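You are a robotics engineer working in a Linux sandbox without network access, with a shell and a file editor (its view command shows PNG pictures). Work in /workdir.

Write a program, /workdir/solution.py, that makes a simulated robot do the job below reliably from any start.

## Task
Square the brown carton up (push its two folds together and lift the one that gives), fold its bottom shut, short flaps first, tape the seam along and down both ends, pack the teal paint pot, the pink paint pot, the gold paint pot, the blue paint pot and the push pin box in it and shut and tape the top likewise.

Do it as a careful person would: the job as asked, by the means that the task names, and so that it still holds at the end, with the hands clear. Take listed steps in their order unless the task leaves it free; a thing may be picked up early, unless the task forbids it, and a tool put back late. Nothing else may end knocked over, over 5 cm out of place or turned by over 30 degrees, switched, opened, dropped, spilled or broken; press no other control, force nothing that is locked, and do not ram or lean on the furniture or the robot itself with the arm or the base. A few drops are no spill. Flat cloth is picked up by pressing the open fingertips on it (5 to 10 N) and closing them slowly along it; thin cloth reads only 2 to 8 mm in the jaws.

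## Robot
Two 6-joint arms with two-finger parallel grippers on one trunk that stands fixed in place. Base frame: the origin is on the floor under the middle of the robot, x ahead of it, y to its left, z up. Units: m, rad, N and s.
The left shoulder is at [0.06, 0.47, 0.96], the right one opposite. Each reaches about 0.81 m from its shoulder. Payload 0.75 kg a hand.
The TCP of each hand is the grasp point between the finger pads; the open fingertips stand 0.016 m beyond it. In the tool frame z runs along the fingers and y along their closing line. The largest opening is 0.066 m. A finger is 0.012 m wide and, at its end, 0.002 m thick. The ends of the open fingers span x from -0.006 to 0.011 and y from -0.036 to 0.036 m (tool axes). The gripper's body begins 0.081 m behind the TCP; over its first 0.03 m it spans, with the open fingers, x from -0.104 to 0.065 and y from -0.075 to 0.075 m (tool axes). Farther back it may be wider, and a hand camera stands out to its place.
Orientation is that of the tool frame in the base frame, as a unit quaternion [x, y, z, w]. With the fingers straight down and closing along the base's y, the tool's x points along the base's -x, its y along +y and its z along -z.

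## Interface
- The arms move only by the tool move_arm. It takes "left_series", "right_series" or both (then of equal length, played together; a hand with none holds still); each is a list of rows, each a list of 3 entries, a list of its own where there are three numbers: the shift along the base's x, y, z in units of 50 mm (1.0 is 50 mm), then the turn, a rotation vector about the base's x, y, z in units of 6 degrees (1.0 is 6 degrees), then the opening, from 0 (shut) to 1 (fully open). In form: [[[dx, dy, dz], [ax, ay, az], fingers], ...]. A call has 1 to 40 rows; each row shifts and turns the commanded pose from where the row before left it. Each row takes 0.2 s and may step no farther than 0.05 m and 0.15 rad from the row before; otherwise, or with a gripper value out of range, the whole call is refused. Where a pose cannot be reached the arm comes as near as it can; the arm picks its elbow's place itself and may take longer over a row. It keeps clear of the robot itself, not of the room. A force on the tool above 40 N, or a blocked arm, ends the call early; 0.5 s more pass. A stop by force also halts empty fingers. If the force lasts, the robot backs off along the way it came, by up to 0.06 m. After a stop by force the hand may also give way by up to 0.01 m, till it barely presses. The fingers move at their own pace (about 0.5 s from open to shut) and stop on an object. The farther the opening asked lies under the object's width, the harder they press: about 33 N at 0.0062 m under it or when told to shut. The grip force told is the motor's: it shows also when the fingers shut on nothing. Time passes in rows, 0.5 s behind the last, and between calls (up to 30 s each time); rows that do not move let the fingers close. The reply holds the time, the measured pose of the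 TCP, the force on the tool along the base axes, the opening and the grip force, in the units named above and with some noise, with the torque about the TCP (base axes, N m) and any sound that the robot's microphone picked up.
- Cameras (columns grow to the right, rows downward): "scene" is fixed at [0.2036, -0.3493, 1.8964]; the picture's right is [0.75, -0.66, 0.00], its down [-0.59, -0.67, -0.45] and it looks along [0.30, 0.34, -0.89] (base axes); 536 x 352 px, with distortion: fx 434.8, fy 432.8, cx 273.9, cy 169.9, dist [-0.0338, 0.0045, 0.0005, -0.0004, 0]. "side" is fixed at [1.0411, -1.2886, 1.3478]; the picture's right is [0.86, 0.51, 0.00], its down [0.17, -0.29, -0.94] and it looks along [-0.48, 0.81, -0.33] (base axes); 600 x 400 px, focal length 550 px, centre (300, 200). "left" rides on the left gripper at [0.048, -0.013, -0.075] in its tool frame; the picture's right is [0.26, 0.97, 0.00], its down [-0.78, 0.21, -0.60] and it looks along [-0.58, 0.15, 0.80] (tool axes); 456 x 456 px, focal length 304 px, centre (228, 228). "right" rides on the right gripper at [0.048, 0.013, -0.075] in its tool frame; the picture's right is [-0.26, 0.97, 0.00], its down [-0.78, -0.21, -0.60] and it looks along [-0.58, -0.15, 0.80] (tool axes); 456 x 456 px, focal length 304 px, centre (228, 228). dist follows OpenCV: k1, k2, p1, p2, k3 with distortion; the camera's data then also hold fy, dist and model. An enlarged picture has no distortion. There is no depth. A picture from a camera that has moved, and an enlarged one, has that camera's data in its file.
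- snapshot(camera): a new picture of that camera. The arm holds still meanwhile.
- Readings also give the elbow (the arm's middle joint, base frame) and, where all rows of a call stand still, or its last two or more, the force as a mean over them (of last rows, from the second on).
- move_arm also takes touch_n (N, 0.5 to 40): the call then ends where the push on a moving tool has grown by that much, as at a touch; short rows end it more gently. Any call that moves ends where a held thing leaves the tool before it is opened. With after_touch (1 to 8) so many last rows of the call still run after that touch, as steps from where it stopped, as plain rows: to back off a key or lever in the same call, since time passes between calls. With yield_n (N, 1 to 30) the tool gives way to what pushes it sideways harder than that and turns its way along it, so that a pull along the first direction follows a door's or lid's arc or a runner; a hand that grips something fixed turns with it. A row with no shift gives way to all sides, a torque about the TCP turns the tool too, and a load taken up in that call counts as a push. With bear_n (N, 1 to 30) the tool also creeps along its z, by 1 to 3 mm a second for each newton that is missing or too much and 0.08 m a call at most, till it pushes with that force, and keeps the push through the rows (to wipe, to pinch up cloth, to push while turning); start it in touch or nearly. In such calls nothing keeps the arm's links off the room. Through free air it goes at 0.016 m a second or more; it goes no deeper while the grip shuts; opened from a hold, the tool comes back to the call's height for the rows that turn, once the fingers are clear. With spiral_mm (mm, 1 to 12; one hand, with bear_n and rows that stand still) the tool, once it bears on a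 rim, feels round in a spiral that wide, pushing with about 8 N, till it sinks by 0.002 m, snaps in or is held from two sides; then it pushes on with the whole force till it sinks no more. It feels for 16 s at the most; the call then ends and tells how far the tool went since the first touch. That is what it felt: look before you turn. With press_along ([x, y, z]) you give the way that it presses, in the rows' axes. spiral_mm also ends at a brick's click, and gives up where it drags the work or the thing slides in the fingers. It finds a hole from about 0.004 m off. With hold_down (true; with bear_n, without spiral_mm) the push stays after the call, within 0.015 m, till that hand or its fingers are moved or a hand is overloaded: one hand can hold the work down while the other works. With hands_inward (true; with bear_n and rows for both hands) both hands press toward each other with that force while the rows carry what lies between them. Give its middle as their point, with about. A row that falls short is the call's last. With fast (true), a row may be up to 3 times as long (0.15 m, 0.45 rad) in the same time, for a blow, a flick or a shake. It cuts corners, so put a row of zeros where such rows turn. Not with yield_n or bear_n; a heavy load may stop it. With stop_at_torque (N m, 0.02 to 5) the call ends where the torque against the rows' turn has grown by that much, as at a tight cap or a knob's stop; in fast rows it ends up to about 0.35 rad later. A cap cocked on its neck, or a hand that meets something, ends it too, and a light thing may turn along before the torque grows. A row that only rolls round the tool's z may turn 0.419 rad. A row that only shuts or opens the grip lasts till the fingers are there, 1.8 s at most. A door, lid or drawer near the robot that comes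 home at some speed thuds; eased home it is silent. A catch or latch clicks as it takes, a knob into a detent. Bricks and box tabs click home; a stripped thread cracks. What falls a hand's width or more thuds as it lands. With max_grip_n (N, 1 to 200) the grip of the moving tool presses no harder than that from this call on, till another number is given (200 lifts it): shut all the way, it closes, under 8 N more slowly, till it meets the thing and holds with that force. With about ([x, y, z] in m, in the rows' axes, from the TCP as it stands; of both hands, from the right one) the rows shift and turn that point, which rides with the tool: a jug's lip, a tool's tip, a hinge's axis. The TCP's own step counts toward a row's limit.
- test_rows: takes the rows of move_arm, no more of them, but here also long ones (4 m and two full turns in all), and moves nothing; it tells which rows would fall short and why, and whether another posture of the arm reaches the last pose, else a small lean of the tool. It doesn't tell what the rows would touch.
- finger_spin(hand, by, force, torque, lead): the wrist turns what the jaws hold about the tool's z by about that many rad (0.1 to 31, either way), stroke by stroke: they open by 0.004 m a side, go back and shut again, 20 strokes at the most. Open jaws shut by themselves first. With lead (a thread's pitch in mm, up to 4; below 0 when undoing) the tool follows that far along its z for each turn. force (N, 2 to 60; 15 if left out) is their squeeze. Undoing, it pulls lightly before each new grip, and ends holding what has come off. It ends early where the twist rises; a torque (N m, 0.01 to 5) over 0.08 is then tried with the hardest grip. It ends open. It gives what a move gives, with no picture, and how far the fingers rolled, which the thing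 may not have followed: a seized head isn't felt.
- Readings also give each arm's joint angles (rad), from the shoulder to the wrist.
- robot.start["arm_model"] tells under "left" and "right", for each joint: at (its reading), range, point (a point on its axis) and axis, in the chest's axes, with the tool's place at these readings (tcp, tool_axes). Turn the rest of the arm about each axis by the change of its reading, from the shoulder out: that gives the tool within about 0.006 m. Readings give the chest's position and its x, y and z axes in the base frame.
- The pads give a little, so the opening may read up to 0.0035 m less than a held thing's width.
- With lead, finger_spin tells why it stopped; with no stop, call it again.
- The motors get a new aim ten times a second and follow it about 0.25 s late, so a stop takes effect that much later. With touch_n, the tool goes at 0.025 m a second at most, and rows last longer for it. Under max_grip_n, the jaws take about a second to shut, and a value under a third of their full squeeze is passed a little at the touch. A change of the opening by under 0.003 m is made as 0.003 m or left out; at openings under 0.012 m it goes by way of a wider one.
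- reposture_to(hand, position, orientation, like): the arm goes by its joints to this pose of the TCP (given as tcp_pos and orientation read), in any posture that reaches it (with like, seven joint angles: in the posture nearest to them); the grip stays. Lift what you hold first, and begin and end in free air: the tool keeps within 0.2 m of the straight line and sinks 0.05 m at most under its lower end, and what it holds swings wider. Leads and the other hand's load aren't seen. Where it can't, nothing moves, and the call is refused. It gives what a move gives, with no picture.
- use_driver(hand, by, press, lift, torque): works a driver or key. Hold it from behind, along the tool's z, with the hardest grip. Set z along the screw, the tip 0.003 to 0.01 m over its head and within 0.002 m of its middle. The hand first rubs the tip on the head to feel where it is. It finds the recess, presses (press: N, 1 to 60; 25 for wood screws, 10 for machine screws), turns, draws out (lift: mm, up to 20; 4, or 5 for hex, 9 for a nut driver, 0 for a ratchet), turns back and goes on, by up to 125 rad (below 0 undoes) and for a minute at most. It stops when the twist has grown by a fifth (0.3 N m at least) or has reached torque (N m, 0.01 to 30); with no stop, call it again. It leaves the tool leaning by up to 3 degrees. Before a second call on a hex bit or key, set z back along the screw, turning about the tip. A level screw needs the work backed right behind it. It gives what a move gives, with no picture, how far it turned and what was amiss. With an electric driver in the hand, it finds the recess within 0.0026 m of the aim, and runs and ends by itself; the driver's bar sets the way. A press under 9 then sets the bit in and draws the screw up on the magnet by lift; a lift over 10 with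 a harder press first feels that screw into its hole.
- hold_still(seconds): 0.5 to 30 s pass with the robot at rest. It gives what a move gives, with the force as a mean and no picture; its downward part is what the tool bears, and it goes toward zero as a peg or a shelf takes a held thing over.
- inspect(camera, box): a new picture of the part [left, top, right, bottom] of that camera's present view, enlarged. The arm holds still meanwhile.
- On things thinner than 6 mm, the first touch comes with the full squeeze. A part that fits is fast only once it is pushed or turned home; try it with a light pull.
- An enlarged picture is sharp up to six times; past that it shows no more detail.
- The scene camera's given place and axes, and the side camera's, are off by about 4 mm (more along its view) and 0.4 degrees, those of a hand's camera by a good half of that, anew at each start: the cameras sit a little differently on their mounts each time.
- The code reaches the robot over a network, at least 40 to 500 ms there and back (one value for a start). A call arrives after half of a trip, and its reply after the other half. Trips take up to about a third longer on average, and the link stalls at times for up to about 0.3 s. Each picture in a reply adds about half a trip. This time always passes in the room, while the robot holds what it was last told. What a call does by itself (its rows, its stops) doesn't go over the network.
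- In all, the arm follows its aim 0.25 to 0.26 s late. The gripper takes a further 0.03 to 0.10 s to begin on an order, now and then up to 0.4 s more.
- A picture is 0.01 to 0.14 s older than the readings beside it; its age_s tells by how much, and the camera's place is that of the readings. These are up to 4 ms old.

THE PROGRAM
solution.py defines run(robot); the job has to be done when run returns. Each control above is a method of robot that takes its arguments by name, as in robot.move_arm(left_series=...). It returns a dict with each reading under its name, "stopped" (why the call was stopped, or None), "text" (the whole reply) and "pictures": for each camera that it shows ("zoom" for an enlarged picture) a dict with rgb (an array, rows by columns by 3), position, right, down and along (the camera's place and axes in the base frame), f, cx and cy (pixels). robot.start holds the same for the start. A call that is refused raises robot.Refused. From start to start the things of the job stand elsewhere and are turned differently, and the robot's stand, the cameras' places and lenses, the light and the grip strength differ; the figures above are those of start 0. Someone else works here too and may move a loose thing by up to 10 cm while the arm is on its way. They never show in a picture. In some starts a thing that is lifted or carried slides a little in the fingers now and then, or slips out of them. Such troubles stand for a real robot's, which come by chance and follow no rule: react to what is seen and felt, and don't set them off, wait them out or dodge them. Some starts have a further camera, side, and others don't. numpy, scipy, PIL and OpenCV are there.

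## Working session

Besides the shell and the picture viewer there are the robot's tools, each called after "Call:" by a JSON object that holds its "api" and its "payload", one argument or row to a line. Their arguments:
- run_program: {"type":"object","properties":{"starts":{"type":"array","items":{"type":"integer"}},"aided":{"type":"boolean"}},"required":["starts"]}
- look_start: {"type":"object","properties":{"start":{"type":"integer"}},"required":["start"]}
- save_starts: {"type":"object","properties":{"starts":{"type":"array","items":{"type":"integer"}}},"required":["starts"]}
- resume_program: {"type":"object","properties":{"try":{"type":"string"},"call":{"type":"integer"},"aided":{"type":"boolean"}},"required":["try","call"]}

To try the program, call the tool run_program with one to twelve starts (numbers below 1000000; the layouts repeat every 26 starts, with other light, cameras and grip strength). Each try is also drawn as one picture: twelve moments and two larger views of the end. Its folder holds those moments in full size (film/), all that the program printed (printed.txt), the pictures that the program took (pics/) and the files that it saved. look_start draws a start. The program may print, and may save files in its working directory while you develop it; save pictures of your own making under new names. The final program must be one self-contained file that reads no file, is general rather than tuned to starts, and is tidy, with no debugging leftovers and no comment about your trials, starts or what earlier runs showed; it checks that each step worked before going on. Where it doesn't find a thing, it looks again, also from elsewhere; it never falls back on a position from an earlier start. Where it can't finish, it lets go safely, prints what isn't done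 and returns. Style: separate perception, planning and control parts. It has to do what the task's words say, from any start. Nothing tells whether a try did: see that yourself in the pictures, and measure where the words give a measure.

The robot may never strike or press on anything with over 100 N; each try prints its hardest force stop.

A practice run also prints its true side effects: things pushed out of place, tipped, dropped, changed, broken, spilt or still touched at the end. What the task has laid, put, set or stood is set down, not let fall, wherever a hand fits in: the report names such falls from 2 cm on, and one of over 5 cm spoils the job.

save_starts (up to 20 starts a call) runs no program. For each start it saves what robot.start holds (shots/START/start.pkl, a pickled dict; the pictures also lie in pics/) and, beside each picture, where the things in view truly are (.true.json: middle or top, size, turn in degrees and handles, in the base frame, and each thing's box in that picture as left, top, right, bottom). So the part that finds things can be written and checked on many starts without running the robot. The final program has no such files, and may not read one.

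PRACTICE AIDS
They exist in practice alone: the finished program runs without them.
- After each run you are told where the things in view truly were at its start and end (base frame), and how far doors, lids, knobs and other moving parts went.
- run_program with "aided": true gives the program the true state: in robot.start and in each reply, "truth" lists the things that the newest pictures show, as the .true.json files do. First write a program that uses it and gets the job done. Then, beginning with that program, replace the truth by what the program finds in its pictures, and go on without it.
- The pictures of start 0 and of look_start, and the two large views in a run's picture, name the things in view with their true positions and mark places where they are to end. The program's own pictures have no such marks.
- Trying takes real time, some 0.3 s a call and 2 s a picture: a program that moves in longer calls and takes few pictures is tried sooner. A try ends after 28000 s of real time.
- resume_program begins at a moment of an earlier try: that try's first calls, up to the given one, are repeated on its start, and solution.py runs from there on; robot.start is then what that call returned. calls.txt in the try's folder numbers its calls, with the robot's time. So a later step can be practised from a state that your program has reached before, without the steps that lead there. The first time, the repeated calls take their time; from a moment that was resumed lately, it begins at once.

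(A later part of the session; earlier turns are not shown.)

```bash
cd /workdir; cat src/f_steps.py
```

```text
# ======================================================================================
# Planning: the hands' ways for each step
# ======================================================================================

FLAT_PLACE = (0.445, 0.10, rad(-96))        # x, y and yaw of the carton while it is squared,
STAND_PLACE = (0.42, -0.02, rad(-90))       # while it is stood up,
FOLD_PLACE = (0.405, -0.02, rad(-58))       # while its short flaps are folded,
WORK_PLACE = (0.41, -0.05, rad(-35))        # while it is shut and taped,
PACK_PLACE = (0.39, 0.0, 0.0)               # and while it is packed
WORK_SPACE = [cuboid((0.2, -0.21, 0), (0.62, 0.27, 1)), cuboid((0.38, -0.25, 0), (0.54, 0.34, 1)), drum(*WORK_PLACE[:2], 0.2, 0, 1)]
SQUARING = np.radians([2, 8, 16, 28, 42, 56, 70, 86])
HUNG_CORNER = rad(35)
ROLLED = rad(58)
FOLD_OPENING, RAISE_OPENING, PINCH_OPENING, ROLL_OPENING = 0.046, 0.056, 0.04, 0.03


def leaning(toward, angle):
    """The way down, leant toward a level direction."""
    return -UP * math.cos(angle) + toward * math.sin(angle)


def fingertips(point, axes):
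    """The tool's pose with the middle of its fingertips at a point."""
    return Pose(point - axes[:, 2] * FINGERTIP, axes)


def backed(pose, by):
    return pose.shifted(-pose.R[:, 2] * by)


def pokes(leans=(0, 15, 30)):
    """Orientations of the tool for pressing down with shut fingers, each with its cost."""
    for lean in leans:
        for azimuth, roll in itertools.product(degrees(0, 360, 45) if lean else (0,), degrees(0, 180, 45)):
            yield lean / 60, tool_axes(leaning(heading(azimuth), rad(lean)), heading(roll))


def grasp(thing, lean, azimuth):
    """The tool's pose at the sides of a pot or the pin box, with the fingers leant toward an azimuth."""
    height = 0.029 if thing.name == PINS else 0.034
    return Pose(thing.pose.p + UP * height, tool_axes(leaning(heading(azimuth), lean), heading(azimuth + np.pi / 2)))


def grasp_ways(thing, lean):
    for azimuth in thing.pose.yaw + (np.radians((-90, 90)) if thing.name == PINS else degrees(0, 360, 15)):
        grip = grasp(thing, lean, azimuth)
        yield 0, [backed(grip, 0.075), grip]


def free_spots(thing, hand, obstacles, keep_clear):
    """Places on the table, nearest first, where a thing is out of the way and can be taken from straight above."""
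    spots = level_grid((0.33, -0.62), (0.62, 0.62), thing.pose.p[2], 0.025).reshape(-1, 3)
    middles = spots + UP * 0.02
    reach = np.linalg.norm((spots - SHOULDER[hand])[:, :2], axis=1)
    spots = spots[(reach < 0.56) & (Boxes(obstacles).distance(middles).min(1) > 0.075)
                  & (Boxes(keep_clear).distance(middles).min(1) > 0.05)]
    return spots[np.linalg.norm(spots - thing.pose.p, axis=1).argsort()]


def shifting_ways(thing, grip, spots, obstacles):
    """Ways to carry a thing from where it is gripped to one of some spots: just clear of the table where they are free."""
    lines = thing.pose.p + UP * 0.02 + (spots - thing.pose.p) * np.linspace(0.2, 1, 12)[:, None, None]
    free = Boxes(obstacles).distance(lines).min((0, 2)) > 0.04
    for lift, chosen in ((0.009, spots[free][:25]), (0.048, spots[:10])):
        for spot, angle in itertools.product(chosen, np.radians((0, -35, 35, -70, 70))):
            end = grip.turned(UP * angle, thing.pose.p).shifted(spot - thing.pose.p)
            cost = np.linalg.norm(spot - thing.pose.p) * 4 + abs(angle) / 4 + lift * 30
            yield cost, [grip.shifted(UP * lift), end.shifted(UP * lift), end, backed(end, 0.06)]


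def sliding_ways(carton, goal, hand):
    """Ways to press on the flat carton and to take it along to its goal."""
    start = carton.wall_frame("front")
    spot = vec(-0.055 if hand == "left" else 0.2, BOARD, 0)
    gap = start.gap_to(goal.wall_frame("front"))
    for cost, axes in pokes():
        poses = [fingertips(start.moved(gap * share)(spot), axes) for share in np.linspace(0, 1, 5)]
        yield cost, [poses[0].shifted(UP * 0.1)] + poses + [poses[-1].shifted(UP * 0.05)]


def fold_way(carton, hand, slant):
    """A hand's way at its fold of the flat carton: above it, beside it, then against it at each angle of SQUARING."""
    front = carton.wall_frame("front")
    across, foot = front.R[:, 0], front.p - UP * BOARD
    inward, poses = across if hand == "left" else -across, []
    for corner in SQUARING:
        if hand == "left":
            tilt, fold = max(rad(11), corner - rad(38)), foot - across * (HALF_LENGTH + BOARD * math.sin(corner))
        else:
            tilt, fold = slant, foot + across * (HALF_LENGTH + 0.151 * math.cos(corner) + BOARD * math.sin(corner))
            fold = fold + UP * max(0.151 * math.sin(corner) - 0.008, 0)
        tip = fold - inward * 0.006 * math.cos(tilt) + UP * 0.006 * math.sin(tilt)
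        poses.append(fingertips(tip, tool_axes(leaning(inward, tilt), np.cross(UP, inward))))
    beside = poses[0].shifted(-inward * 0.008)
    return [beside.shifted(UP * 0.09), beside] + poses


def raising_ways(carton):
    """Ways to pinch the lying carton's upper bottom flap, to let the carton hang level and to stand it up."""
    flap = carton.flap_frame("back", BOTTOM, 0)
    hung = standing_carton(*STAND_PLACE, carton.wall_frame("front").p[2] - BOARD, HUNG_CORNER).flap_frame("back", BOTTOM, 0)
    for pitch, yaw in itertools.product((38, 42, 46, 50), (20, 28, 36)):
        grip = Pose((0.03, 0, 0.054), turn_about(1, -rad(yaw)) @ tool_axes(-UP, EY))
        pinch = (flap @ grip).turned(flap.R[:, 0] * rad(pitch))
        end, inward = hung @ grip, hung.R[:, 1]
        lift = UP * 0.17 + level(end.p - pinch.p) * 0.4
        yield pitch / 30 + yaw / 150, [backed(pinch, 0.05), pinch, (flap @ grip).shifted(lift),
                                       end.shifted(UP * 0.05 + inward * 0.035), end.shifted(UP * 0.016 + inward * 0.035), end, backed(end, 0.07)]


def carried(carton, place, bends):
    """The carton's states as it is lifted, bent to some corner angles, carried to a place (x, y, yaw) and set down."""
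    states = [carton] + [carton.changed(corner=corner) for corner in bends]
    shift, angle = level(vec(*place) - carton.pose.p), wrap(2 * (place[2] - carton.pose.yaw)) / 2
    states += [states[-1].slid(*(shift * share)[:2], angle * share) for share in np.linspace(0, 1, int(abs(angle) / 0.2) + 2)[1:]]
    return [carton] + [state.changed(state.pose.shifted(UP * 0.012)) for state in states] + states[-1:]


def wall_for(carton, walls, hand):
    """Of two opposite walls, the one on a hand's side."""
    return max(walls, key=lambda wall: carton.wall_frame(wall).p[1] * SHOULDER[hand][1])


def steering_ways(cartons, wall):
    """Ways to pinch a wall's upper flap and to lead the carton through a row of states."""
    end = cartons[0].upper_end
    for lean, aside in itertools.product((0, 12, -12, 24, -24), (0, -0.04, 0.04) if wall in LONG_WALLS else (0,)):
        grip = Pose((aside, 0, end * 0.057), turn_about(1, rad(lean)) @ tool_axes(-UP * end, EY))
        poses = [carton.flap_frame(wall, end, 0) @ grip for carton in cartons]
        yield abs(lean) / 50 + abs(aside) * 5, [poses[0].shifted(UP * 0.07)] + poses + [poses[-1].shifted(UP * 0.055)]


def folding_angles(carton, walls, farthest):
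    """The angles through which some upper flaps are pushed, from well before they are met."""
    side = np.sign(farthest)
    first = side * (min(side * carton.flaps[wall, carton.upper_end] for wall in walls) - rad(22))
    return np.linspace(first, farthest, int(abs(farthest - first) / 0.21) + 2)


def folding_ways(carton, wall, angles):
    """Ways for shut fingertips to push an upper flap through some angles, inward or outward; they begin above it."""
    end, side = carton.upper_end, np.sign(angles[-1] - angles[0])
    leans = (26, 12, 40) if side > 0 else (12, 0)
    levers = np.interp(angles, np.radians((0, 45, 90, 140)), (0.063, 0.06, 0.052, 0.042))
    along, inward = carton.flap_frame(wall, end, 0).R.T[:2]
    flaps = [carton.flap_frame(wall, end, angle) for angle in angles]
    for lean, skew, roll in itertools.product(leans, (0, -8, 8, -16, 16, -28, 28), degrees(0, 180, 22.5)):
        poses = []
        for angle, flap, lever in zip(angles, flaps, levers):
            fingers = unit(leaning(inward, min(rad(lean), rad(156) - angle)) + along * math.tan(rad(skew)))
            axes = tool_axes(fingers, along) @ turn_about(2, roll)
            stand_off = BOARD / 2 + np.abs(flap.R[:, 1] @ axes) @ (0.006, 0.002, 0)
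            poses.append(fingertips(flap((0, -side * stand_off, end * lever)), axes))
        yield abs(lean - leans[0]) / 60 + abs(skew) / 70, [poses[0].shifted(UP * 0.06)] + poses


def folding_pushes(carton, wall, angles):
    """The ways to push on a flap at each angle: across it, and toward its hinge too, which keeps the carton down."""
    end, side = carton.upper_end, np.sign(angles[-1] - angles[0])
    return [carton.flap_frame(wall, end, angle).R @ (0, side, -0.6 * end * max(math.cos(angle), 0)) for angle in angles]


def rolling_ways(carton, wall, angles):
    """Ways for the left hand to pinch an upper long flap by its near end, to roll it through some angles and to leave it."""
    end, upright = carton.upper_end, carton.wall_frame(wall)
    near = np.sign(upright.R[:, 0] @ (SHOULDER["left"] - upright.p))
    for lean in (70, 65, 75, 60):
        fingers = -vec(near * math.sin(rad(lean)), 0, end * math.cos(rad(lean)))
        poses = [carton.flap_frame(wall, end, angle) @ Pose((near * 0.086, 0, end * 0.052), tool_axes(fingers, EY)) for angle in angles]
        yield abs(lean - 70) / 40, [backed(poses[0], 0.055)] + poses + [backed(poses[-1], 0.05)]


def holding_ways(carton, wall, steps):
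    """Ways for open fingers to hold both short flaps down near a long wall for so many steps, and to leave them."""
    along, inward = carton.wall_frame(wall).R.T[:2]
    point = carton.pose.p - inward * 0.027 + UP * (SHORT_HINGE - 0.010)
    for lean, roll in itertools.product((0, -5, 5, -10), (0, -7, 7, -14, 14)):
        down = fingertips(point, tool_axes(leaning(inward, rad(lean)), along) @ turn_about(2, rad(roll)))
        yield abs(lean) / 40 + abs(roll) / 25, [backed(down, 0.075)] + [down] * steps + [backed(down, 0.075)]


def overturned(carton, table, sense):
    """The carton's states as it is slid straight, lifted, rolled over about the line through its long walls and set down."""
    straight = carton.slid(*(STAND_PLACE[:2] - carton.pose.p[:2]), wrap(2 * (PACK_PLACE[2] - carton.pose.yaw)) / 2).pose
    raised = Pose((*STAND_PLACE[:2], table + 0.185), straight.R)
    rolling = [raised.turned(raised.R[:, 1] * sense * angle) for angle in degrees(0, 181, 20)]
    down = Pose(upright_carton(*PACK_PLACE, table).pose.p, rolling[-1].R)
    return [carton.changed(pose) for pose in [carton.pose, straight] + rolling + [down.shifted(UP * 0.025), down]]


def clamping_ways(cartons, wall):
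    """Ways for the open fingertips to bear on a long wall through a row of states. Leant much, they would not lift it."""
    for sliding, landing, aside in itertools.product(np.radians((12, 24, 36)), np.radians((12, 16)), (0, 0.012, -0.012, 0.024, -0.024)):
        poses = []
        for carton in cartons:
            frame = carton.wall_frame(wall)
            lean = frame.R[2, 2] * (landing if frame.R[2, 2] < 0 else rad(8) if poses else sliding)
            tip = frame((aside, -BOARD - 0.006 * abs(math.sin(lean)), -0.01))
            poses.append(fingertips(tip, frame.R @ turn_about(0, -lean) @ tool_axes(EY, EX)))
        yield (sliding + 2 * landing) / 3 + 12 * abs(aside), [backed(poses[0], 0.035), backed(poses[0], 0.008)] + poses + [backed(poses[-1], 0.035)]


POT_CORNER = 0.074                  # how far from the carton's middle the pots are to stand, along its length


def entries(pose):
    """Poses above the open carton from which the tool may go straight to a pose within."""
    for slant in (0, 0.5, 1):
        way = UP + level(pose.R[:, 2] / pose.R[2, 2]) * slant
        yield pose.shifted(way * 0.19)


def packing_ways(carton, name, hold):
    """Ways to lower a held thing into the carton: a pot toward a corner, the pin box into the middle."""
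    if name == PINS:
        places = itertools.product((0,), (0, 0.012, -0.012, 0.024, -0.024), degrees(0, 360, 12))
    else:
        turns = np.radians((22, -22, 30, -30, 38, -38)) - math.atan2(hold.R[1, 1], hold.R[1, 0])
        places = itertools.product((0.036, -0.036, 0.041, -0.041), (0.033, -0.033), np.r_[turns, turns + np.pi])
    for along, across, yaw in places:
        down = carton.floor @ Pose.on_level(along, across, 0, yaw) @ hold.inverse()
        for above in entries(down):
            yield 0, [above, down]


def nudging_ways(carton, pot):
    """Ways for the shut fingers to go down beside a packed pot and, opening there, to push it on into its corner."""
    floor = carton.floor
    along = floor.inverse()(pot.pose.p)[0]
    outward = floor.R[:, 0] * np.sign(along)
    for lean, side in itertools.product(degrees(12, 37, 4), (1, -1)):
        grip = grasp(pot, lean, floor.yaw + side * np.pi / 2).shifted(-outward * abs(along))
        start, end = grip.shifted(outward * min(abs(along) - 0.043, 0)), grip.shifted(outward * (POT_CORNER - 0.064))
        for above in entries(start):
            yield 0, [above, start, end, above]


GUN_GRIP, GUN_NOSE, GUN_CENTRE = vec(-0.052, -0.018, -0.014), vec(0.148, -0.018, -GUN_MIDDLE), vec(0.025, -0.01, 0)
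GUN_TILT, GUN_OPENING, GUN_WEIGHT = rad(42), 0.054, 4.0
GUN_CREEP = 0.009                   # how far the fingers creep back along the handle as the gun swings
ROLLER_PRESS, HOLD_DOWN = 9.0, 17.0


def on_its_nose(pose, angle):
    """The pose of the lying gun with its handle raised."""
    return pose.turned(pose.R[:, 1] * angle, pose(GUN_NOSE))


def raising_gun_ways(gun):
    """Ways to take the gun's handle from above and to raise it in an arc, the hand keeping its orientation."""
    for lean, pitch, yaw in itertools.product((0, 2, -2, 4, -4, 7, -7), (0, 6), (0, 4, -4)):
        axes = gun.pose.R @ turn(np.radians((lean, pitch, yaw))) @ np.diag([1, -1, -1])
        arc = [Pose(on_its_nose(gun.pose, angle)(GUN_GRIP), axes) for angle in np.linspace(0, GUN_TILT + rad(pitch), 8)]
        yield abs(lean) / 10 + pitch / 15 + abs(yaw) / 8, [arc[0].shifted(UP * 0.11)] + arc + [arc[-1].shifted(UP * 0.06)]


def lowering_gun_ways(place, hold):
    """The other way round, for the gun as it lies in the hand."""
    tool = hold.inverse()
    tilt, grip = math.asin(tool.R[0, 2]), vec(tool.p[0] - 0.004, tool.p[1], GUN_GRIP[2])
    for yaw, pitch in itertools.product((0, 3, -3, 6, -6, 10, -10, 15, -15), (0, 6)):
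        lying, angle = place.turned(UP * rad(yaw)), tilt + rad(pitch)
        landing = on_its_nose(lying, angle) @ tool
        arc = [Pose(on_its_nose(lying, part)(grip), landing.R) for part in np.linspace(angle, 0, 8)[1:]]
        yield abs(yaw) / 15 + pitch / 15, [landing.shifted(UP * 0.07), landing] + arc + [arc[-1].shifted(UP * 0.11)]


class Seam:
    """The roller's way over the shut carton. A place on it is the length rolled from the middle toward the near end."""

    FLAT = HALF_LENGTH + BOARD
    BEND = ROLLER_RADIUS * np.pi / 2
    START, CAUGHT, OVER, END = -(FLAT + BEND + 0.05), -0.05, FLAT + BEND * 0.6, FLAT + BEND + 0.042

    def __init__(self, carton):
        yaw = WORK_PLACE[2] + wrap(2 * (carton.pose.yaw - WORK_PLACE[2])) / 2
        self.frame = Pose.on_level(*carton.pose.p + UP * (LONG_HINGE + BOARD / 2), yaw)

    def at(self, place):
        """The roller's middle, the way out of the carton and the way onward."""
        far, beyond = -np.sign(place), abs(place) - self.FLAT
        angle = far * np.clip(beyond / ROLLER_RADIUS, 0, np.pi / 2)
        outward, onward = vec(math.sin(angle), 0, math.cos(angle)), vec(-math.cos(angle), 0, math.sin(angle))
        touch = vec(far * min(abs(place), self.FLAT), 0, -max(beyond - self.BEND, 0))
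        return self.frame(touch + outward * ROLLER_RADIUS), self.frame.R @ outward, self.frame.R @ onward

    def nearest(self, point):
        x, _, z = self.frame.inverse()(point)
        beyond = abs(x) - self.FLAT
        if z < min(beyond, 0):
            return -np.sign(x) * (self.FLAT + self.BEND - z)
        return -x if beyond < 0 else -np.sign(x) * (self.FLAT + ROLLER_RADIUS * math.atan2(beyond, z))

    def is_near_edge(self, place):
        return self.FLAT - 0.016 < abs(place) < self.FLAT + self.BEND + 0.012

    def gun_at(self, place, off=0.0, pitch=None):
        """The gun's pose, so far off the carton. It hangs nose down at first and trails its roller more and more."""
        if pitch is None:
            pitch = rad(np.interp(place, (-0.12, -0.04, 0.04, 0.095, 0.115), (0, -4, -27, -56, -65)))
        middle, outward, _ = self.at(place)
        axes = self.frame.R @ turn_about(1, pitch) @ np.array([(0, 1, 0), (0, 0, -1), (-1, 0, 0)])
        return Pose(middle + outward * off - axes @ ROLLER, axes)


def astride_ways(seam):
    """Ways for the open fingers to press both long flaps shut near the near end."""
    along, across, _ = seam.frame.R.T
    for lean, spot in itertools.product((25, 32, 18), (0.055, 0.065, 0.075)):
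        down = fingertips(seam.frame((-spot, 0, 0)), tool_axes(leaning(along, rad(lean)), across))
        yield abs(lean - 25) / 40 + spot * 15, [down.shifted(UP * 0.075), down]


def side_hold_ways(seam):
    """Ways for the shut fingers to hold the carton down beside the tape."""
    along, across, _ = seam.frame.R.T
    for lean, skew, roll in itertools.product((40, 48, 32), (25, 0, 45), degrees(0, 180, 30)):
        toward = along * math.sin(rad(skew)) - across * math.cos(rad(skew))
        down = fingertips(seam.frame((0, 0.06, 0.002)), tool_axes(leaning(toward, rad(lean)), along) @ turn_about(2, roll))
        yield abs(lean - 40) / 40 + abs(skew - 25) / 80, [down.shifted(UP * 0.05), down]
```

```bash
cd /workdir; cat src/g_control.py src/h_worker.py
```

```text
# ======================================================================================
# Control: moving the arms and taking pictures
# ======================================================================================

FRICTION = vec(0.0052, 0.0108, 0.0075, 0.0022, 0.0017, 0.006)     # how far each joint trails its command
SOFTNESS = vec(0.010, 0.005, 0.005, 0.017, 0.012, 0.02)           # how far each joint gives, in rad per N m
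ROW_SHIFT, ROW_TURN = 0.05, rad(6)
NO_PUSH = np.zeros(3)


class Blocked(Trouble):
    """A move ended early."""


def camera_pose(picture):
    return Pose(picture["position"], np.column_stack([picture["right"], picture["down"], picture["along"]]))


class Arm:
    """One arm: its readings, what it was last told, and how to tell it so that it gets where it should.

    `push` is the force that it is to exert at the point `contact` of the tool. `load` are the balls that fill
    what it holds, whose `weight` hangs at the point `centre`.
    """

    def __init__(self, hand, start):
        self.hand = hand
        self.nominal = self.linkage = Linkage(hand)
        self.read(start)
        self.mount = self.reading.inverse() @ camera_pose(start["pictures"][hand])
        self.opening = min(self.width, FULL_OPENING)
        self.unload()
        self.rest()

    def unload(self):
        self.load, self.weight, self.centre, self.contact = NO_LOAD, 0.0, np.zeros(3), UP * FINGERTIP

    def read(self, reply):
        side, self.angles = -1 if self.hand == "left" else 1, list(reply[self.hand + "_joint angles"])
        self.q = np.delete(self.angles, 2) * (side, 1, 1, side, 1, side)
        self.reading = Pose(reply[self.hand + "_tcp_pos"], Rotation.from_quat(reply[self.hand + "_orientation"]).as_matrix())
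        self.width, self.force = reply[self.hand + "_width"], vec(*reply[self.hand + "_wrist_force"])

    def rest(self):
        """Makes the arm's present place its goal."""
        self.goal, self.driven = self.q, self.q
        self.heading, self.bias, self.push = np.zeros(6), np.zeros(6), NO_PUSH
        self.aim = self.aims_for([self.q], NO_PUSH)[0]

    @property
    def pose(self):
        return self.linkage.pose(self.q)

    @property
    def target(self):
        return self.linkage.pose(self.goal)

    @property
    def balls(self):
        return self.linkage.balls(self.q, self.width, self.load)

    def missing(self, way):
        """How far the point of contact trails its goal along a way, and the force that would make up for that."""
        lag = (self.target(self.contact) - self.pose(self.contact)) @ unit(way)
        return lag, lag / (SOFTNESS @ self.linkage.torques(self.goal, unit(way), self.target(self.contact)) ** 2)

    def aims_for(self, track, push):
        """The poses to command along a joint track while the push changes evenly, allowing for sag and friction."""
        aims = []
        for self.goal, self.push in zip(track, np.linspace(self.push, push, len(track) + 1)[1:]):
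            tool = self.nominal.pose(self.goal)
            torques = (self.nominal.torques(self.goal, self.push, tool(self.contact))
                       + self.nominal.torques(self.goal, UP * self.weight, tool(self.centre)))
            driven = self.goal + SOFTNESS * torques
            self.heading, self.driven = np.clip(self.heading + (driven - self.driven) / 0.003, -1, 1), driven
            aims.append(self.nominal.pose(driven - self.nominal.sag(self.goal) + FRICTION * self.heading + self.bias))
        return aims

    def rows_for(self, aims):
        rows = []
        for aim in aims:
            gap, self.aim = self.aim.gap_to(aim), aim
            rows.append([(gap[:3] / ROW_SHIFT).tolist(), (gap[3:] / ROW_TURN).tolist(), self.opening / FULL_OPENING])
        return rows


class Rig:
    """The robot's two arms and its cameras."""

    def __init__(self, robot):
        self.robot, self.sounds = robot, []
        self.arms = {hand: Arm(hand, robot.start) for hand in HANDS}
        self.left, self.right = (self.arms[hand] for hand in HANDS)
        self.scene, self.scene_error, self.gains = robot.start["pictures"]["scene"], np.zeros(6), {}

    def other(self, arm):
        return self.left if arm is self.right else self.right

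    def call(self, name, **arguments):
        try:
            reply = getattr(self.robot, name)(**arguments)
        except self.robot.Refused as refusal:
            raise Trouble(f"{name} was refused: {refusal}")
        for arm in self.arms.values():
            if arm.hand + "_tcp_pos" in reply:
                arm.read(reply)
        self.sounds += [line for line in reply["text"].splitlines() if line.startswith("heard")]
        return reply

    def anchor(self):
        """Makes the robot's aims known, at the start and after a stop, by sending the arms to where they are."""
        for arm in self.arms.values():
            arm.rest()
            self.call("reposture_to", hand=arm.hand, position=arm.aim.p.tolist(), like=arm.angles,
                      orientation=Rotation.from_matrix(arm.aim.R).as_quat().tolist())

    def play(self, tracks, pushes=None, **options):
        """Plays joint tracks of equal length, one for each arm that moves, ending with the given pushes."""
        aims = {arm: [arm.aim] + arm.aims_for(track, (pushes or {}).get(arm, arm.push)) for arm, track in tracks.items()}
        rows = {arm: [] for arm in aims}
        for i in range(1, len(next(iter(aims.values())))):
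            gaps = {arm: poses[i - 1].gap_to(poses[i]) for arm, poses in aims.items()}
            parts = max(len(between(poses[i - 1], poses[i], 0.048, 0.145)) for poses in aims.values())
            for arm, poses in aims.items():
                rows[arm] += arm.rows_for([poses[i - 1].moved(gaps[arm] * (k + 1) / parts) for k in range(parts)])
        for first in range(0, len(next(iter(rows.values()))), 40):
            reply = self.call("move_arm", **{arm.hand + "_series": r[first:first + 40] for arm, r in rows.items()}, **options)
            short = [f"{key}: {value}" for key, value in reply.items() if "out of reach" in key]
            if reply["stopped"] or short:
                self.anchor()
                raise Blocked(reply["stopped"] or short[0])

    def follow(self, ways, step=0.015, step_angle=0.08, pushes=None):
        """Moves arms together on straight ways through their poses, of which each has equally many."""
        ways = {arm: [arm.target] + list(poses) for arm, poses in ways.items()}
        fine = {arm: [] for arm in ways}
        for i in range(1, len(next(iter(ways.values())))):
            parts = max(len(between(poses[i - 1], poses[i], step, step_angle)) for poses in ways.values())
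            for arm, poses in ways.items():
                gap = poses[i - 1].gap_to(poses[i])
                fine[arm] += [poses[i - 1].moved(gap * (k + 1) / parts) for k in range(parts)]
        tracks = {arm: arm.linkage.joints(poses) for arm, poses in fine.items()}
        for arm, track in tracks.items():
            if not (joint_margin(track).min() > -0.035 and np.abs(np.diff([arm.goal, *track], axis=0)).max() < 2.5):
                raise Trouble(f"the {arm.hand} arm cannot follow that way")
        self.play(tracks, pushes)

    def shift(self, arm, by, step=0.015):
        self.follow({arm: [arm.target.shifted(by)]}, step)

    def press(self, pushes, rows=4):
        """Changes the arms' pushes where they stand."""
        self.play({arm: [arm.goal] * rows for arm in pushes}, pushes)

    def bear(self, pushes, farthest=0.03):
        """Lets arms go on along their pushes until they truly exert them. Gives how far each went."""
        starts = {arm: arm.target.p for arm in pushes}
        self.press(pushes)
        for _ in range(8):
            ahead = {arm: max((arm.pose.p - arm.target.p) @ unit(push), 0) for arm, push in pushes.items()}
            if max(ahead.values()) < 0.0015:
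                break
            if any(np.linalg.norm(arm.target.p - start) > farthest for arm, start in starts.items()):
                raise Trouble("a hand met nothing to press on")
            self.follow({arm: [arm.target.shifted(unit(push) * ahead[arm])] for arm, push in pushes.items()}, 0.005)
        return {arm: arm.target.p - start for arm, start in starts.items()}

    def drive(self, poses, ways, most):
        """Moves arms to poses against a resistance, pushing along some ways as hard as it takes. Gives the worst lag."""
        forces = {arm: np.linalg.norm(arm.push) for arm in poses}
        self.follow({arm: [pose] for arm, pose in poses.items()}, 0.006, pushes={arm: unit(ways[arm]) * forces[arm] for arm in poses})
        for _ in range(4):
            lacks = {arm: arm.missing(ways[arm]) for arm in poses}
            worst = max(abs(lag) for lag, _ in lacks.values())
            changed = {arm: np.clip(forces[arm] + 0.8 * lack, 0, most) for arm, (_, lack) in lacks.items()}
            if worst < 0.0035 or all(abs(changed[arm] - forces[arm]) < 0.5 for arm in poses):
                break
            forces = changed
            self.press({arm: unit(ways[arm]) * forces[arm] for arm in poses}, 3)
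        return worst

    def settle(self, *arms, within=0.0015):
        """Corrects arms in free air until they are where they were sent."""
        for _ in range(3):
            gaps = {arm: arm.pose.gap_to(arm.target) * (1, 1, 1, 0.1, 0.1, 0.1) for arm in arms}
            off = [arm for arm in arms if np.abs(gaps[arm]).max() > within]
            if not off:
                return
            for arm in off:
                error = arm.goal - arm.q
                arm.bias = np.clip(arm.bias + error * (error * arm.heading > 0), -0.03, 0.03)
                arm.heading = np.where(np.abs(error) > 0.002, np.sign(error), arm.heading)
            self.play({arm: [arm.goal] for arm in off})

    def grip(self, openings, force=200):
        """Opens or shuts grippers where they stand."""
        for arm, opening in openings.items():
            arm.opening = opening
        self.play({arm: [arm.goal] * 2 for arm in openings}, max_grip_n=force)

    def wait(self, seconds):
        self.call("hold_still", seconds=seconds)

    def view(self, camera, picture, pose):
        """A view in true colours, with the parts of the robot that may hide things in it."""
        middles, radii = (np.concatenate(part) for part in zip(*(arm.linkage.balls(arm.q, arm.width) for arm in self.arms.values())))
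        apart = np.linalg.norm(middles - pose.p, axis=1) > radii + 0.012
        hiding = middles[apart], radii[apart]
        if self.gains.get(camera) is None:
            self.gains[camera] = white_balance(View(picture, pose, hiding))
        return View(picture, pose, hiding, 1.0 if self.gains[camera] is None else self.gains[camera], 0.004 * (camera in HANDS))

    def hand_view(self, arm):
        picture = self.call("snapshot", camera=arm.hand)["pictures"][arm.hand]
        return self.view(arm.hand, picture, arm.pose @ arm.mount.moved(arm.linkage.camera_error))

    def scene_view(self, middle=None, radius=0.0):
        """The scene camera's whole picture, or an enlarged part round a point."""
        whole = View(self.scene, camera_pose(self.scene).moved(self.scene_error))
        low, high = np.zeros(2), whole.size
        if middle is not None:
            pixel, depth = whole.project(middle)
            reach = max(radius * whole.focal / depth, 30)
            low, high = np.clip(pixel - reach, 0, whole.size - 40), np.clip(pixel + reach, 40, whole.size)
        picture = self.call("inspect", camera="scene", box=[int(v) for v in (*low, *high)])["pictures"]["zoom"]
        return self.view("scene", picture, camera_pose(picture).moved(self.scene_error))


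# ======================================================================================
# Control: getting about, and keeping track of things
# ======================================================================================

TURNS = {CARTON: degrees(-60, 61, 5), GUN: degrees(-180, 180, 10), LEAFLET: degrees(-12, 13, 3), PINS: degrees(-90, 90, 12)}
TABLE_MIDDLE, TABLE_REACH = (0.53, 0.0), (0.31, 0.68)


class Worker:
    """Moves the arms clear of what is known, and keeps that knowledge up to date."""

    def __init__(self, robot):
        self.rig, self.world = Rig(robot), World()
        self.left, self.right = self.arms = self.rig.left, self.rig.right

    def room(self, arm, opening=None, touching=(), without=(), beside=None):
        """What an arm has to keep clear of; `beside` are the balls of the other arm, unless that is to be left out."""
        return Room(arm.linkage, max(arm.opening, arm.width) if opening is None else opening,
                    self.world.boxes(*without), beside, arm.load, touching)

    def plan(self, arm, ways, opening=None, touching=(), without=(), beside=None, least=0.003, rolls=EITHER_ROLL):
        """The best of some ways for an arm."""
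        way = best_way(self.room(arm, opening, touching, without, beside), ways, arm.goal, least, rolls)
        if way is None:
            raise Trouble(f"the {arm.hand} hand has no way to go")
        return way

    def plan_both(self, ways, openings, touching=(), without=(), rolls=EITHER_ROLL):
        """The best ways for the two arms to follow together; `ways(hand)` gives those to choose from."""
        rooms = [self.room(arm, opening, touching, without) for arm, opening in zip(self.arms, np.broadcast_to(openings, 2))]
        pair = best_pair(rooms, [ways(hand) for hand in HANDS], [arm.goal for arm in self.arms], rolls=rolls)
        if pair is None:
            raise Trouble("the two hands have no ways to go together")
        return dict(zip(self.arms, pair))

    def travel(self, arm, goal, opening=None):
        """Takes an arm through free air to joint readings or to a pose."""
        goal = arm.linkage.joints([goal])[0] if isinstance(goal, Pose) else goal
        if opening is not None:
            arm.opening = opening
        way = Route(self.room(arm, beside=self.rig.other(arm).balls), arm.goal, goal).find()
        track = [a + (b - a) * (1 - math.cos(t)) / 2 for a, b in zip(way, way[1:])
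                 for t in np.linspace(0, np.pi, int(np.abs((b - a) * (1.3, 1.3, 1.3, 1, 1, 0.8)).max() / 0.08) + 4)[1:]]
        arm.bias = np.zeros(6)
        self.rig.play({arm: track}, {arm: NO_PUSH})

    def park(self, *arms):
        for arm in arms or self.arms:
            goal = arm.linkage.joints([Pose((0.3, math.copysign(0.62, SHOULDER[arm.hand][1]), 1.05), tool_axes(-UP, EY))])[0]
            if np.abs(goal - arm.goal).max() > 0.05:
                self.travel(arm, goal)

    def glance(self, arm, point, distance=0.3, lean=0.4, axis=-UP, seed=0):
        """A view of a point from the nearest fit place of a hand's camera, or None."""
        q = viewpoints(self.room(arm, FULL_OPENING, beside=self.rig.other(arm).balls), arm.mount, point, distance, 300, lean, axis, seed)
        if not len(q):
            return None
        self.travel(arm, q[Route.span(q, arm.goal).argmin()], FULL_OPENING)
        return self.rig.hand_view(arm)

    def spot(self, view, name, middle=TABLE_MIDDLE, reach=TABLE_REACH):
        """Looks for a thing, lying as it was delivered, in a view. Gives whether it was found."""
        thing, match = locate(view, as_delivered(name, self.world.table), middle, reach, TURNS.get(name, (0,)))
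        if match > (0.5 if name in (CARTON, LEAFLET) + POTS else 0.35):
            thing, fit = measure([view], thing, self.world.boxes(name), thing.slips(0.008, 0.08))
            if fit.share > 0.45 or name == LEAFLET:
                self.world.put(thing)
                return True
        return False

    def search(self, name):
        """Finds a thing with the scene camera, or else with the hands' cameras from above several parts of the table."""
        if self.spot(self.rig.scene_view(), name):
            return
        side = self.world[name].pose.p[1] if name in self.world.things else -1 if name in (GUN,) + POTS[2:] else 1
        places = [vec(x, y, self.world.table) for x in (0.42, 0.62) for y in (-0.45, -0.18, 0.18, 0.45)]
        for place in sorted(places, key=lambda p: abs(p[1] - np.clip(side, -0.45, 0.45))):
            arm = self.left if place[1] > 0 else self.right
            view = self.glance(arm, place, 0.42, 0.25)
            if view is not None and self.spot(view, name, place[:2], (0.25, 0.25)):
                return
        raise Trouble(f"the {name} cannot be found")

    def survey(self):
        """Finds the carton, learns the arms' and cameras' errors on it, then finds everything else."""
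        self.spot(self.rig.scene_view(), LEAFLET, (0.68, 0), (0.14, 0.3))
        self.rig.anchor()
        self.park()
        self.rig.gains.clear()
        for attempt in range(3):
            self.search(CARTON)
            if self.learn_errors(attempt):
                break
        else:
            raise Trouble("the cameras do not agree on the carton's place")
        view = self.rig.scene_view()
        self.spot(view, LEAFLET, (0.68, 0), (0.14, 0.3))
        for name in [name for name in ITEMS + (GUN,) if not self.spot(view, name)]:
            self.search(name)

    def learn_errors(self, seed):
        carton, shots = self.world[CARTON], []
        for arm in self.arms:
            room = self.room(arm)
            places = viewpoints(room, arm.mount, carton.pose.p, 0.375, 600, seed=seed)
            places = places[room.balls(places)[0][..., 2].min(1) > self.world.table + 0.11]
            for q in spread_out(places, 5, arm.goal):
                self.travel(arm, q)
                shots.append((self.rig.hand_view(arm), arm.hand, arm.q, arm.mount))
            self.park(arm)
        (carton, table, scene_error, linkages), fit = calibrate(carton, self.world.table, self.rig.scene_view(carton.pose.p, 0.3), shots)
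        print(f"calibrated: {fit.share:.0%} of {fit.seen} edge points agree")
        if fit.share < 0.75:
            return False
        self.world.table, self.rig.scene_error = table, scene_error
        self.world.put(carton)
        for arm in self.arms:
            arm.linkage = linkages[arm.hand]
        return True

    def look_again(self, name, *arms, corner=0.0, flaps=None, or_else=()):
        """Measures a thing anew with some hands' cameras from where they are, and finds it again if it has gone.

        `corner` and `flaps` tell how far these may have changed on the carton; `or_else` are other states it may be in.
        """
        guesses, views = [self.world[name], *or_else], [self.rig.hand_view(arm) for arm in arms]
        place = guesses[0].pose.p
        if name == CARTON or not arms:
            views.append(self.rig.scene_view(place, 0.3))
        for attempt in range(3):
            if attempt == 2:
                self.park()
                views = [self.rig.scene_view(place, 0.4)]
            if attempt:
                turns = degrees(-40, 41, 10) if name not in POTS else (0,)
                guesses = [max((locate(view, guess, place[:2], (0.14, 0.14), turns) for view in views), key=lambda found: found[1])[0]
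                           for guess in guesses]
            fits = [measure(views, guess, self.world.boxes(name), guess.slips(0.008, 0.08), corner, flaps) for guess in guesses]
            thing, fit = max(fits, key=lambda found: found[1].share)
            if fit.share > (0.62 if name == CARTON else 0.5) and fit.seen > 15:
                return self.world.put(thing)
        if name == CARTON:
            raise Trouble("the carton is not as it should be")
        self.search(name)
        return self.world[name]

    def approach(self, name, plan, openings, **loose):
        """Brings hands to the beginnings of their ways to a thing, and gives the rest of these ways.

        `plan()` gives a way for each arm from what is known; it is asked again after a look from close by.
        """
        ways = plan()
        for _ in range(5):
            for (arm, way), opening in zip(ways.items(), np.broadcast_to(openings, 2)):
                self.travel(arm, way[0], float(opening))
            self.look_again(name, *ways, **loose)
            ways = plan()
            if all(Route.span(arm.goal, arm.linkage.joints(way[:1])[0]) < 0.12 for arm, way in ways.items()):
                self.rig.follow({arm: way[:1] for arm, way in ways.items()})
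                self.rig.settle(*ways)
                return {arm: way[1:] for arm, way in ways.items()}
        raise Trouble(f"the {name} does not keep its place")
```

```bash
cd /workdir; cat src/i_items.py; sed -n 1,215p src/j_job.py
```

```text
# ======================================================================================
# Control: handling the pots and the pin box
# ======================================================================================

ITEM_GRIP = 25


class Handler(Worker):
    """Takes, carries and sets down the things that are to be packed."""

    def persist(self, what, done, attempt, tries=3):
        """Makes attempts at a step until it is done."""
        for _ in range(tries):
            if done():
                return
            try:
                attempt()
            except Trouble as trouble:
                print(f"trouble with {what}: {trouble}")
                self.back_off()
        if not done():
            raise Trouble(f"{what} did not work")

    def back_off(self):
        """Lets go, and takes the hands up and away."""
        self.rig.press({arm: NO_PUSH for arm in self.arms})
        self.rig.grip({arm: min(arm.width + 0.012, FULL_OPENING) for arm in self.arms})
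        for arm in self.arms:
            arm.unload()
        self.park()

    def arm_for(self, name):
        return self.left if self.world[name].pose.p[1] > -0.03 else self.right

    def take(self, arm, name, grip):
        """Goes from above a thing to the pose `grip` and shuts the fingers on it."""
        self.rig.follow({arm: [grip]}, 0.012)
        self.rig.settle(arm)
        self.rig.grip({arm: 0}, ITEM_GRIP)
        hold = arm.pose.inverse() @ self.world[name].pose
        hold.p[1] = 0
        arm.load = filling(Thing(name, hold).boxes())
        self.check_hold(arm, name)
        return hold

    def look_at_load(self, arm, name, hold):
        """Measures how a thing lies in a hand."""
        self.check_hold(arm, name)
        thing = Thing(name, arm.pose @ hold)
        thing, fit = measure([self.rig.hand_view(arm)], thing, [], thing.slips_in(arm.pose, 0.005, 0.1))
        if fit.share > 0.5:
            hold = arm.pose.inverse() @ thing.pose
            arm.load = filling(Thing(name, hold).boxes())
        return hold

    @staticmethod
    def check_hold(arm, name):
        if not (0.016 < arm.width < 0.028 if name == GUN else 0.042 < arm.width < 0.056):
            raise Trouble(f"the {name} is not in the {arm.hand} hand")

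    def shift_item(self, name, keep_clear):
        """Carries a thing, just clear of the table, to the nearest free spot outside some boxes."""
        arm, view = self.arm_for(name), self.rig.scene_view()

        def plan():
            thing, others = self.world[name], self.world.boxes(name)[2:]
            spots = free_spots(thing, arm.hand, others, keep_clear)
            spots = spots[bare_table(view, spots) | (np.linalg.norm(spots - thing.pose.p, axis=1) < 0.06)]
            room = self.room(arm, FULL_OPENING, ["table"], [name])
            for lean in degrees(0, 61, 12):
                down = best_way(room.carrying(NO_LOAD), grasp_ways(thing, lean), arm.goal)
                if down:
                    load = filling(thing.changed(down[-1].inverse() @ thing.pose).boxes())
                    away = best_way(room.carrying(load), shifting_ways(thing, down[-1], spots, others), arm.goal, rolls=AS_GIVEN)
                    if away:
                        return {arm: down + away}
            raise Trouble(f"the {name} cannot be moved")

        grip, lifted, over, end, clear = self.approach(name, plan, FULL_OPENING)[arm]
        hold = self.take(arm, name, grip)
        self.rig.follow({arm: [lifted, over, end]})
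        self.world.put(Thing(name, Pose.on_level(*(arm.pose @ hold).p[:2], self.world.table, (arm.pose @ hold).yaw)))
        self.rig.grip({arm: FULL_OPENING})
        arm.unload()
        self.rig.follow({arm: [clear]})
        self.look_again(name, arm)

    def clear_space(self, keep_clear):
        """Sets aside all things that stand within some boxes."""
        def outside(name):
            return Boxes(keep_clear).distance(self.world[name].pose.p + UP * 0.02).min() > 0.03

        for name in sorted(ITEMS, key=lambda name: -abs(self.world[name].pose.p[1])):
            self.persist(f"setting the {name} aside", lambda: outside(name), lambda: self.shift_item(name, keep_clear), 4)


# ======================================================================================
# Control: the steps of the job
# ======================================================================================

CLAMP = 10.0
RELEASE_OPENING = 0.061
ALL_FLAPS = {(wall, end): 0.06 for wall in WALLS for end in (BOTTOM, TOP)}


class Job(Handler):

    def __init__(self, robot):
        super().__init__(robot)
        self.hold = self.gun_place = None

    @property
    def carton(self):
        return self.world[CARTON]

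    def make_room(self):
        start = self.carton.wall_frame("front")
        gap = start.gap_to(flat_carton(*FLAT_PLACE, self.world.table).wall_frame("front"))
        swept = [cuboid((-0.105, -0.01, -0.124), (0.255, 0.1, 0.124), frame=start.moved(gap * share)) for share in (0.1, 0.4, 0.7, 1)]
        self.clear_space(WORK_SPACE + swept)

    def lay_straight(self):
        """Slides the flat carton to where both hands get at its folds."""
        goal = flat_carton(*FLAT_PLACE, self.world.table)

        def done():
            gap = self.carton.pose.gap_to(goal.pose)
            return np.linalg.norm(gap[:2]) < 0.02 and abs(gap[5]) < rad(4)

        def slide():
            ways = self.approach(CARTON, lambda: self.plan_both(
                lambda hand: sliding_ways(self.carton, goal, hand), 0, ["table"], [CARTON]), 0)
            self.rig.follow({arm: way[:1] for arm, way in ways.items()})
            self.rig.press({arm: -UP * 6 for arm in ways})
            self.rig.follow({arm: way[1:-1] for arm, way in ways.items()}, 0.008)
            self.rig.press({arm: NO_PUSH for arm in ways})
            self.rig.follow({arm: way[-1:] for arm, way in ways.items()})
            self.world.put(goal)
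            self.look_again(CARTON, *self.arms)

        self.persist("laying the carton straight", done, slide)

    def open_out(self):
        """Pushes the two folds together and lifts the one that gives."""
        slants = itertools.cycle(np.radians((39, 34, 42)))

        def squeeze():
            self.lay_straight()
            slant = next(slants)
            ways = self.approach(CARTON, lambda: self.plan_both(
                lambda hand: [(0, fold_way(self.carton, hand, slant))], FOLD_OPENING, ["table"], [CARTON], EITHER_ROLL[:1]), FOLD_OPENING)
            flat, across = self.carton, self.carton.wall_frame("front").R[:, 0]
            self.rig.follow({arm: way[:1] for arm, way in ways.items()}, 0.012)
            self.rig.follow({arm: way[1:2] for arm, way in ways.items()}, 0.004, pushes={arm: -UP * 2 for arm in ways})
            self.rig.press({self.left: -UP * 7})
            went = level(self.rig.bear({self.right: -across * 5 - UP * 2})[self.right])
            self.rig.press({self.left: across * 9 - UP * 7, self.right: -across * 9 - UP})
            print("z", mm([arm.pose.p[2] for arm in ways]), mm([arm.target.p[2] for arm in ways]), mm(went))
            ways[self.right] = [pose.shifted(went) for pose in ways[self.right]]
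            for reached, corner in enumerate(SQUARING[1:], 2):
                force = np.interp(corner, (rad(16), rad(42)), (15, 3))
                self.rig.follow({arm: [way[reached]] for arm, way in ways.items()}, 0.005,
                                pushes={self.left: across * force - UP * 7, self.right: -across * force})
                span = np.linalg.norm(self.right.pose.p - self.left.pose.p) - np.linalg.norm(self.right.target.p - self.left.target.p)
                print("span", dg(corner), mm(span), TRUE.get("brown carton left wall",{}).get("now"))
                if rad(20) < corner < rad(50) and not -0.016 < span < 0.007:
                    break
            self.rig.wait(2)
            self.rig.follow({arm: way[reached:0:-1][:5] for arm, way in ways.items()}, pushes={arm: NO_PUSH for arm in ways})
            self.rig.follow({self.left: [self.left.target.shifted(UP * 0.03 - across * 0.03)],
                             self.right: [self.right.target.shifted(UP * 0.01 + across * 0.05)]})
            self.world.put(flat.changed(corner=rad(32)))
            self.look_again(CARTON, *self.arms, corner=0.15, or_else=[flat])

        self.persist("opening the carton out", lambda: self.carton.corner > rad(22), squeeze, 5)

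    def stand_up(self):
        """Lifts the carton by its upper bottom flap and stands it on its open top."""
        def lift():
            self.park(self.left)
            pinch, lifted, over, landing, end, clear = self.approach(CARTON, lambda: {
                self.right: self.plan(self.right, raising_ways(self.carton), RAISE_OPENING, without=[CARTON])}, RAISE_OPENING)[self.right]
            lying = self.carton
            self.rig.follow({self.right: [pinch]})
            self.right.opening = 0
            self.rig.follow({self.right: [pinch, lifted]}, 0.03)
            self.rig.wait(3)
            self.rig.follow({self.right: [over]})
            self.rig.follow({self.right: [landing, end]}, 0.006)
            self.rig.grip({self.right: PINCH_OPENING})
            self.rig.follow({self.right: [clear]})
            self.world.put(standing_carton(*STAND_PLACE, self.world.table, HUNG_CORNER))
            self.look_again(CARTON, self.right, corner=0.2, flaps=ALL_FLAPS, or_else=[lying])

        self.persist("standing the carton up", lambda: self.carton.pose.R[2, 2] > 0.9, lift)

    def steer(self, walls, place, bends=()):
        """Takes the carton by two opposite upright flaps, bends it to some corner angles and carries it to a place."""
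        def plan():
            cartons = carried(self.carton, place, bends)
            return self.plan_both(lambda hand: steering_ways(cartons, wall_for(cartons[-1], walls, hand)), PINCH_OPENING, without=[CARTON])

        ways = self.approach(CARTON, plan, PINCH_OPENING, corner=0.05, flaps=ALL_FLAPS)
        self.rig.follow({arm: way[:1] for arm, way in ways.items()})
        self.rig.grip({arm: 0 for arm in ways})
        self.rig.follow({arm: way[1:-1] for arm, way in ways.items()}, 0.012, 0.06)
        self.rig.grip({arm: PINCH_OPENING for arm in ways})
        self.rig.follow({arm: way[-1:] for arm, way in ways.items()})
        self.world.put(carried(self.carton, place, bends)[-1])
        self.look_again(CARTON, *self.arms, corner=0.12, flaps=ALL_FLAPS)

    def push_flaps(self, ways, pushes, steps):
        """Drives hands through some steps of their ways, each pushing along its own row of directions."""
        for i in steps:
            lag = self.rig.drive({arm: ways[arm][i] for arm in pushes}, {arm: pushes[arm][i] for arm in pushes}, 12)
            print(i, mm(lag), [round(float(np.linalg.norm(a.push)), 1) for a in self.arms], angles_(), TRUE.get("brown carton", {}).get("centre"))
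            if lag > 0.02:
                raise Trouble("the flaps jam")

    def let_spring(self, ways, farthest):
        """Takes the hands back along their ways, and sees how far the flaps, which were bent so far, have sprung back."""
        side_(self, self.carton.pose.p + UP * .05, .2)
        self.rig.press({arm: NO_PUSH for arm in ways})
        count = min(map(len, ways.values())) * 2 // 3
        self.rig.follow({arm: way[::-1][:count] + [way[-count].shifted(UP * 0.07)] for arm, way in ways.items()})
        end = self.carton.upper_end
        self.world.put(self.carton.changed(flaps={(wall, end): sprung_back(angle) for wall, angle in farthest.items()}))
        self.look_again(CARTON, *self.arms, corner=0.03, flaps={(wall, end): 0.25 for wall in WALLS})

    def fold_pair(self, walls, farthest):
        """Pushes two opposite upper flaps at once, inward or outward as far as an angle."""
        moving = [(wall, self.carton.upper_end) for wall in walls]
        angles = folding_angles(self.carton, walls, farthest)
        ways = self.approach(CARTON, lambda: self.plan_both(
            lambda hand: folding_ways(self.carton, wall_for(self.carton, walls, hand), angles), 0, walls, moving),
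            0, corner=0.03, flaps={flap: 0.1 for flap in moving})
        self.rig.follow({arm: way[:1] for arm, way in ways.items()}, 0.012)
        pushes = {arm: folding_pushes(self.carton, wall_for(self.carton, walls, arm.hand), angles) for arm in ways}
        self.push_flaps(ways, pushes, range(1, len(angles)))
        self.let_spring(ways, {wall: farthest for wall in walls})

    def press_shut(self, arm, wall, bracing):
        """Pushes an upper long flap shut with one hand, and gives its way. The other hand keeps its place, pushing along `bracing`."""
        flap, other = (wall, self.carton.upper_end), self.rig.other(arm)
        angles = folding_angles(self.carton, [wall], np.pi / 2)
        way = self.approach(CARTON, lambda: {arm: self.plan(
            arm, folding_ways(self.carton, wall, angles), 0, WALLS, [(each, flap[1]) for each in SHORT_WALLS + (wall,)], other.balls)},
            0, flaps={flap: 0.2})[arm]
        self.rig.follow({arm: way[:1]}, 0.012)
        pushes = {arm: folding_pushes(self.carton, wall, angles)}
        if bracing is not None:
            pushes[other] = [bracing] * len(way)
        self.push_flaps({arm: way, other: [other.target] * len(way)}, pushes, range(1, len(way)))
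        self.world.put(self.carton.changed(flaps={flap: np.pi / 2}))
        return way

    def fold_long_flaps(self):
        """The left hand rolls one long flap over while the right holds the short ones down; then both are pressed shut."""
        end, left, right = self.carton.upper_end, self.left, self.right
        first, second = (wall_for(self.carton, LONG_WALLS, hand) for hand in HANDS)
        moving = [(wall, end) for wall in SHORT_WALLS + (first,)]

        def plan():
            angles = np.linspace(self.carton.flaps[first, end], ROLLED, 7)
            return self.plan_both(lambda hand: rolling_ways(self.carton, first, angles) if hand == "left"
                                  else holding_ways(self.carton, second, len(angles)), (ROLL_OPENING, FULL_OPENING), SHORT_WALLS, moving)

        ways = self.approach(CARTON, plan, (ROLL_OPENING, FULL_OPENING), corner=0.03, flaps={(wall, end): 0.1 for wall in WALLS})
        self.rig.follow({left: ways[left][:1]}, 0.012)
        self.rig.grip({left: 0})
        self.rig.drive({right: ways[right][0]}, {right: -UP}, 8)
        self.rig.follow({left: ways[left][1:-1]}, 0.006)
        print(angles_(), TRUE.get("brown carton", {}).get("centre"))
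        side_(self, self.carton.pose.p + UP * .05, .2)
        self.rig.follow({right: ways[right][-1:]}, pushes={right: NO_PUSH})
        self.world.put(self.carton.changed(flaps={**dict.fromkeys(moving, rad(88)), (first, end): ROLLED}))
        ways[right] = self.press_shut(right, second, self.carton.wall_frame(first).R[:, 1])
        self.rig.press({left: NO_PUSH, right: -UP * 14})
        self.rig.grip({left: ROLL_OPENING / 2})
        self.rig.follow({left: ways[left][-1:]})
        self.world.put(self.carton.changed(flaps={(first, end): sprung_back(ROLLED)}))
        ways[left] = self.press_shut(left, first, None)
        self.rig.press({arm: -UP * 10 for arm in ways}, 8)
        self.let_spring(ways, dict.fromkeys(LONG_WALLS, np.pi / 2))

    def turn_over(self):
        """Clamps the carton between the hands, rolls it over in the air and sets it down on its bottom."""
        def plan():
            for skew, sense in itertools.product(np.radians((6, 12, 0, 18)), (1, -1)):
                states[:] = overturned(self.carton.slid(0, 0, skew), self.world.table, sense)
                with contextlib.suppress(Trouble):
                    return self.plan_both(lambda hand: clamping_ways(states, wall_for(states[0], LONG_WALLS, hand)), FULL_OPENING, without=[CARTON])
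            raise Trouble("the hands cannot turn the carton over")

        def squeeze(carton, down=0):
            return {arm: carton.wall_frame(wall_for(states[0], LONG_WALLS, arm.hand)).R[:, 1] * CLAMP - UP * down for arm in self.arms}

        states = []
        ways = self.approach(CARTON, plan, FULL_OPENING, corner=0.02)
        self.rig.follow({arm: way[:1] for arm, way in ways.items()}, 0.008)
        self.rig.follow({arm: way[1:2] for arm, way in ways.items()}, 0.002, pushes=squeeze(states[0]))
        for i, carton in enumerate(states[1:], 2):
            self.rig.follow({arm: [way[i]] for arm, way in ways.items()}, 0.01, 0.07, squeeze(carton, 2 * (carton is states[-1])))
            span = np.linalg.norm(self.right.pose.p - self.left.pose.p) - np.linalg.norm(self.right.target.p - self.left.target.p)
            print("span", i, mm(span), [TRUE["brown carton"][k] for k in ("centre", "yaw", "tilt")] if TRUE else None, m0(carton.wall_frame("front").p))
            if span < -0.02:
                raise Trouble("the carton is no longer between the hands")
            if i % 2 == 1: side_(self, carton.pose.p, .25)
        self.rig.press({arm: NO_PUSH for arm in ways})
```

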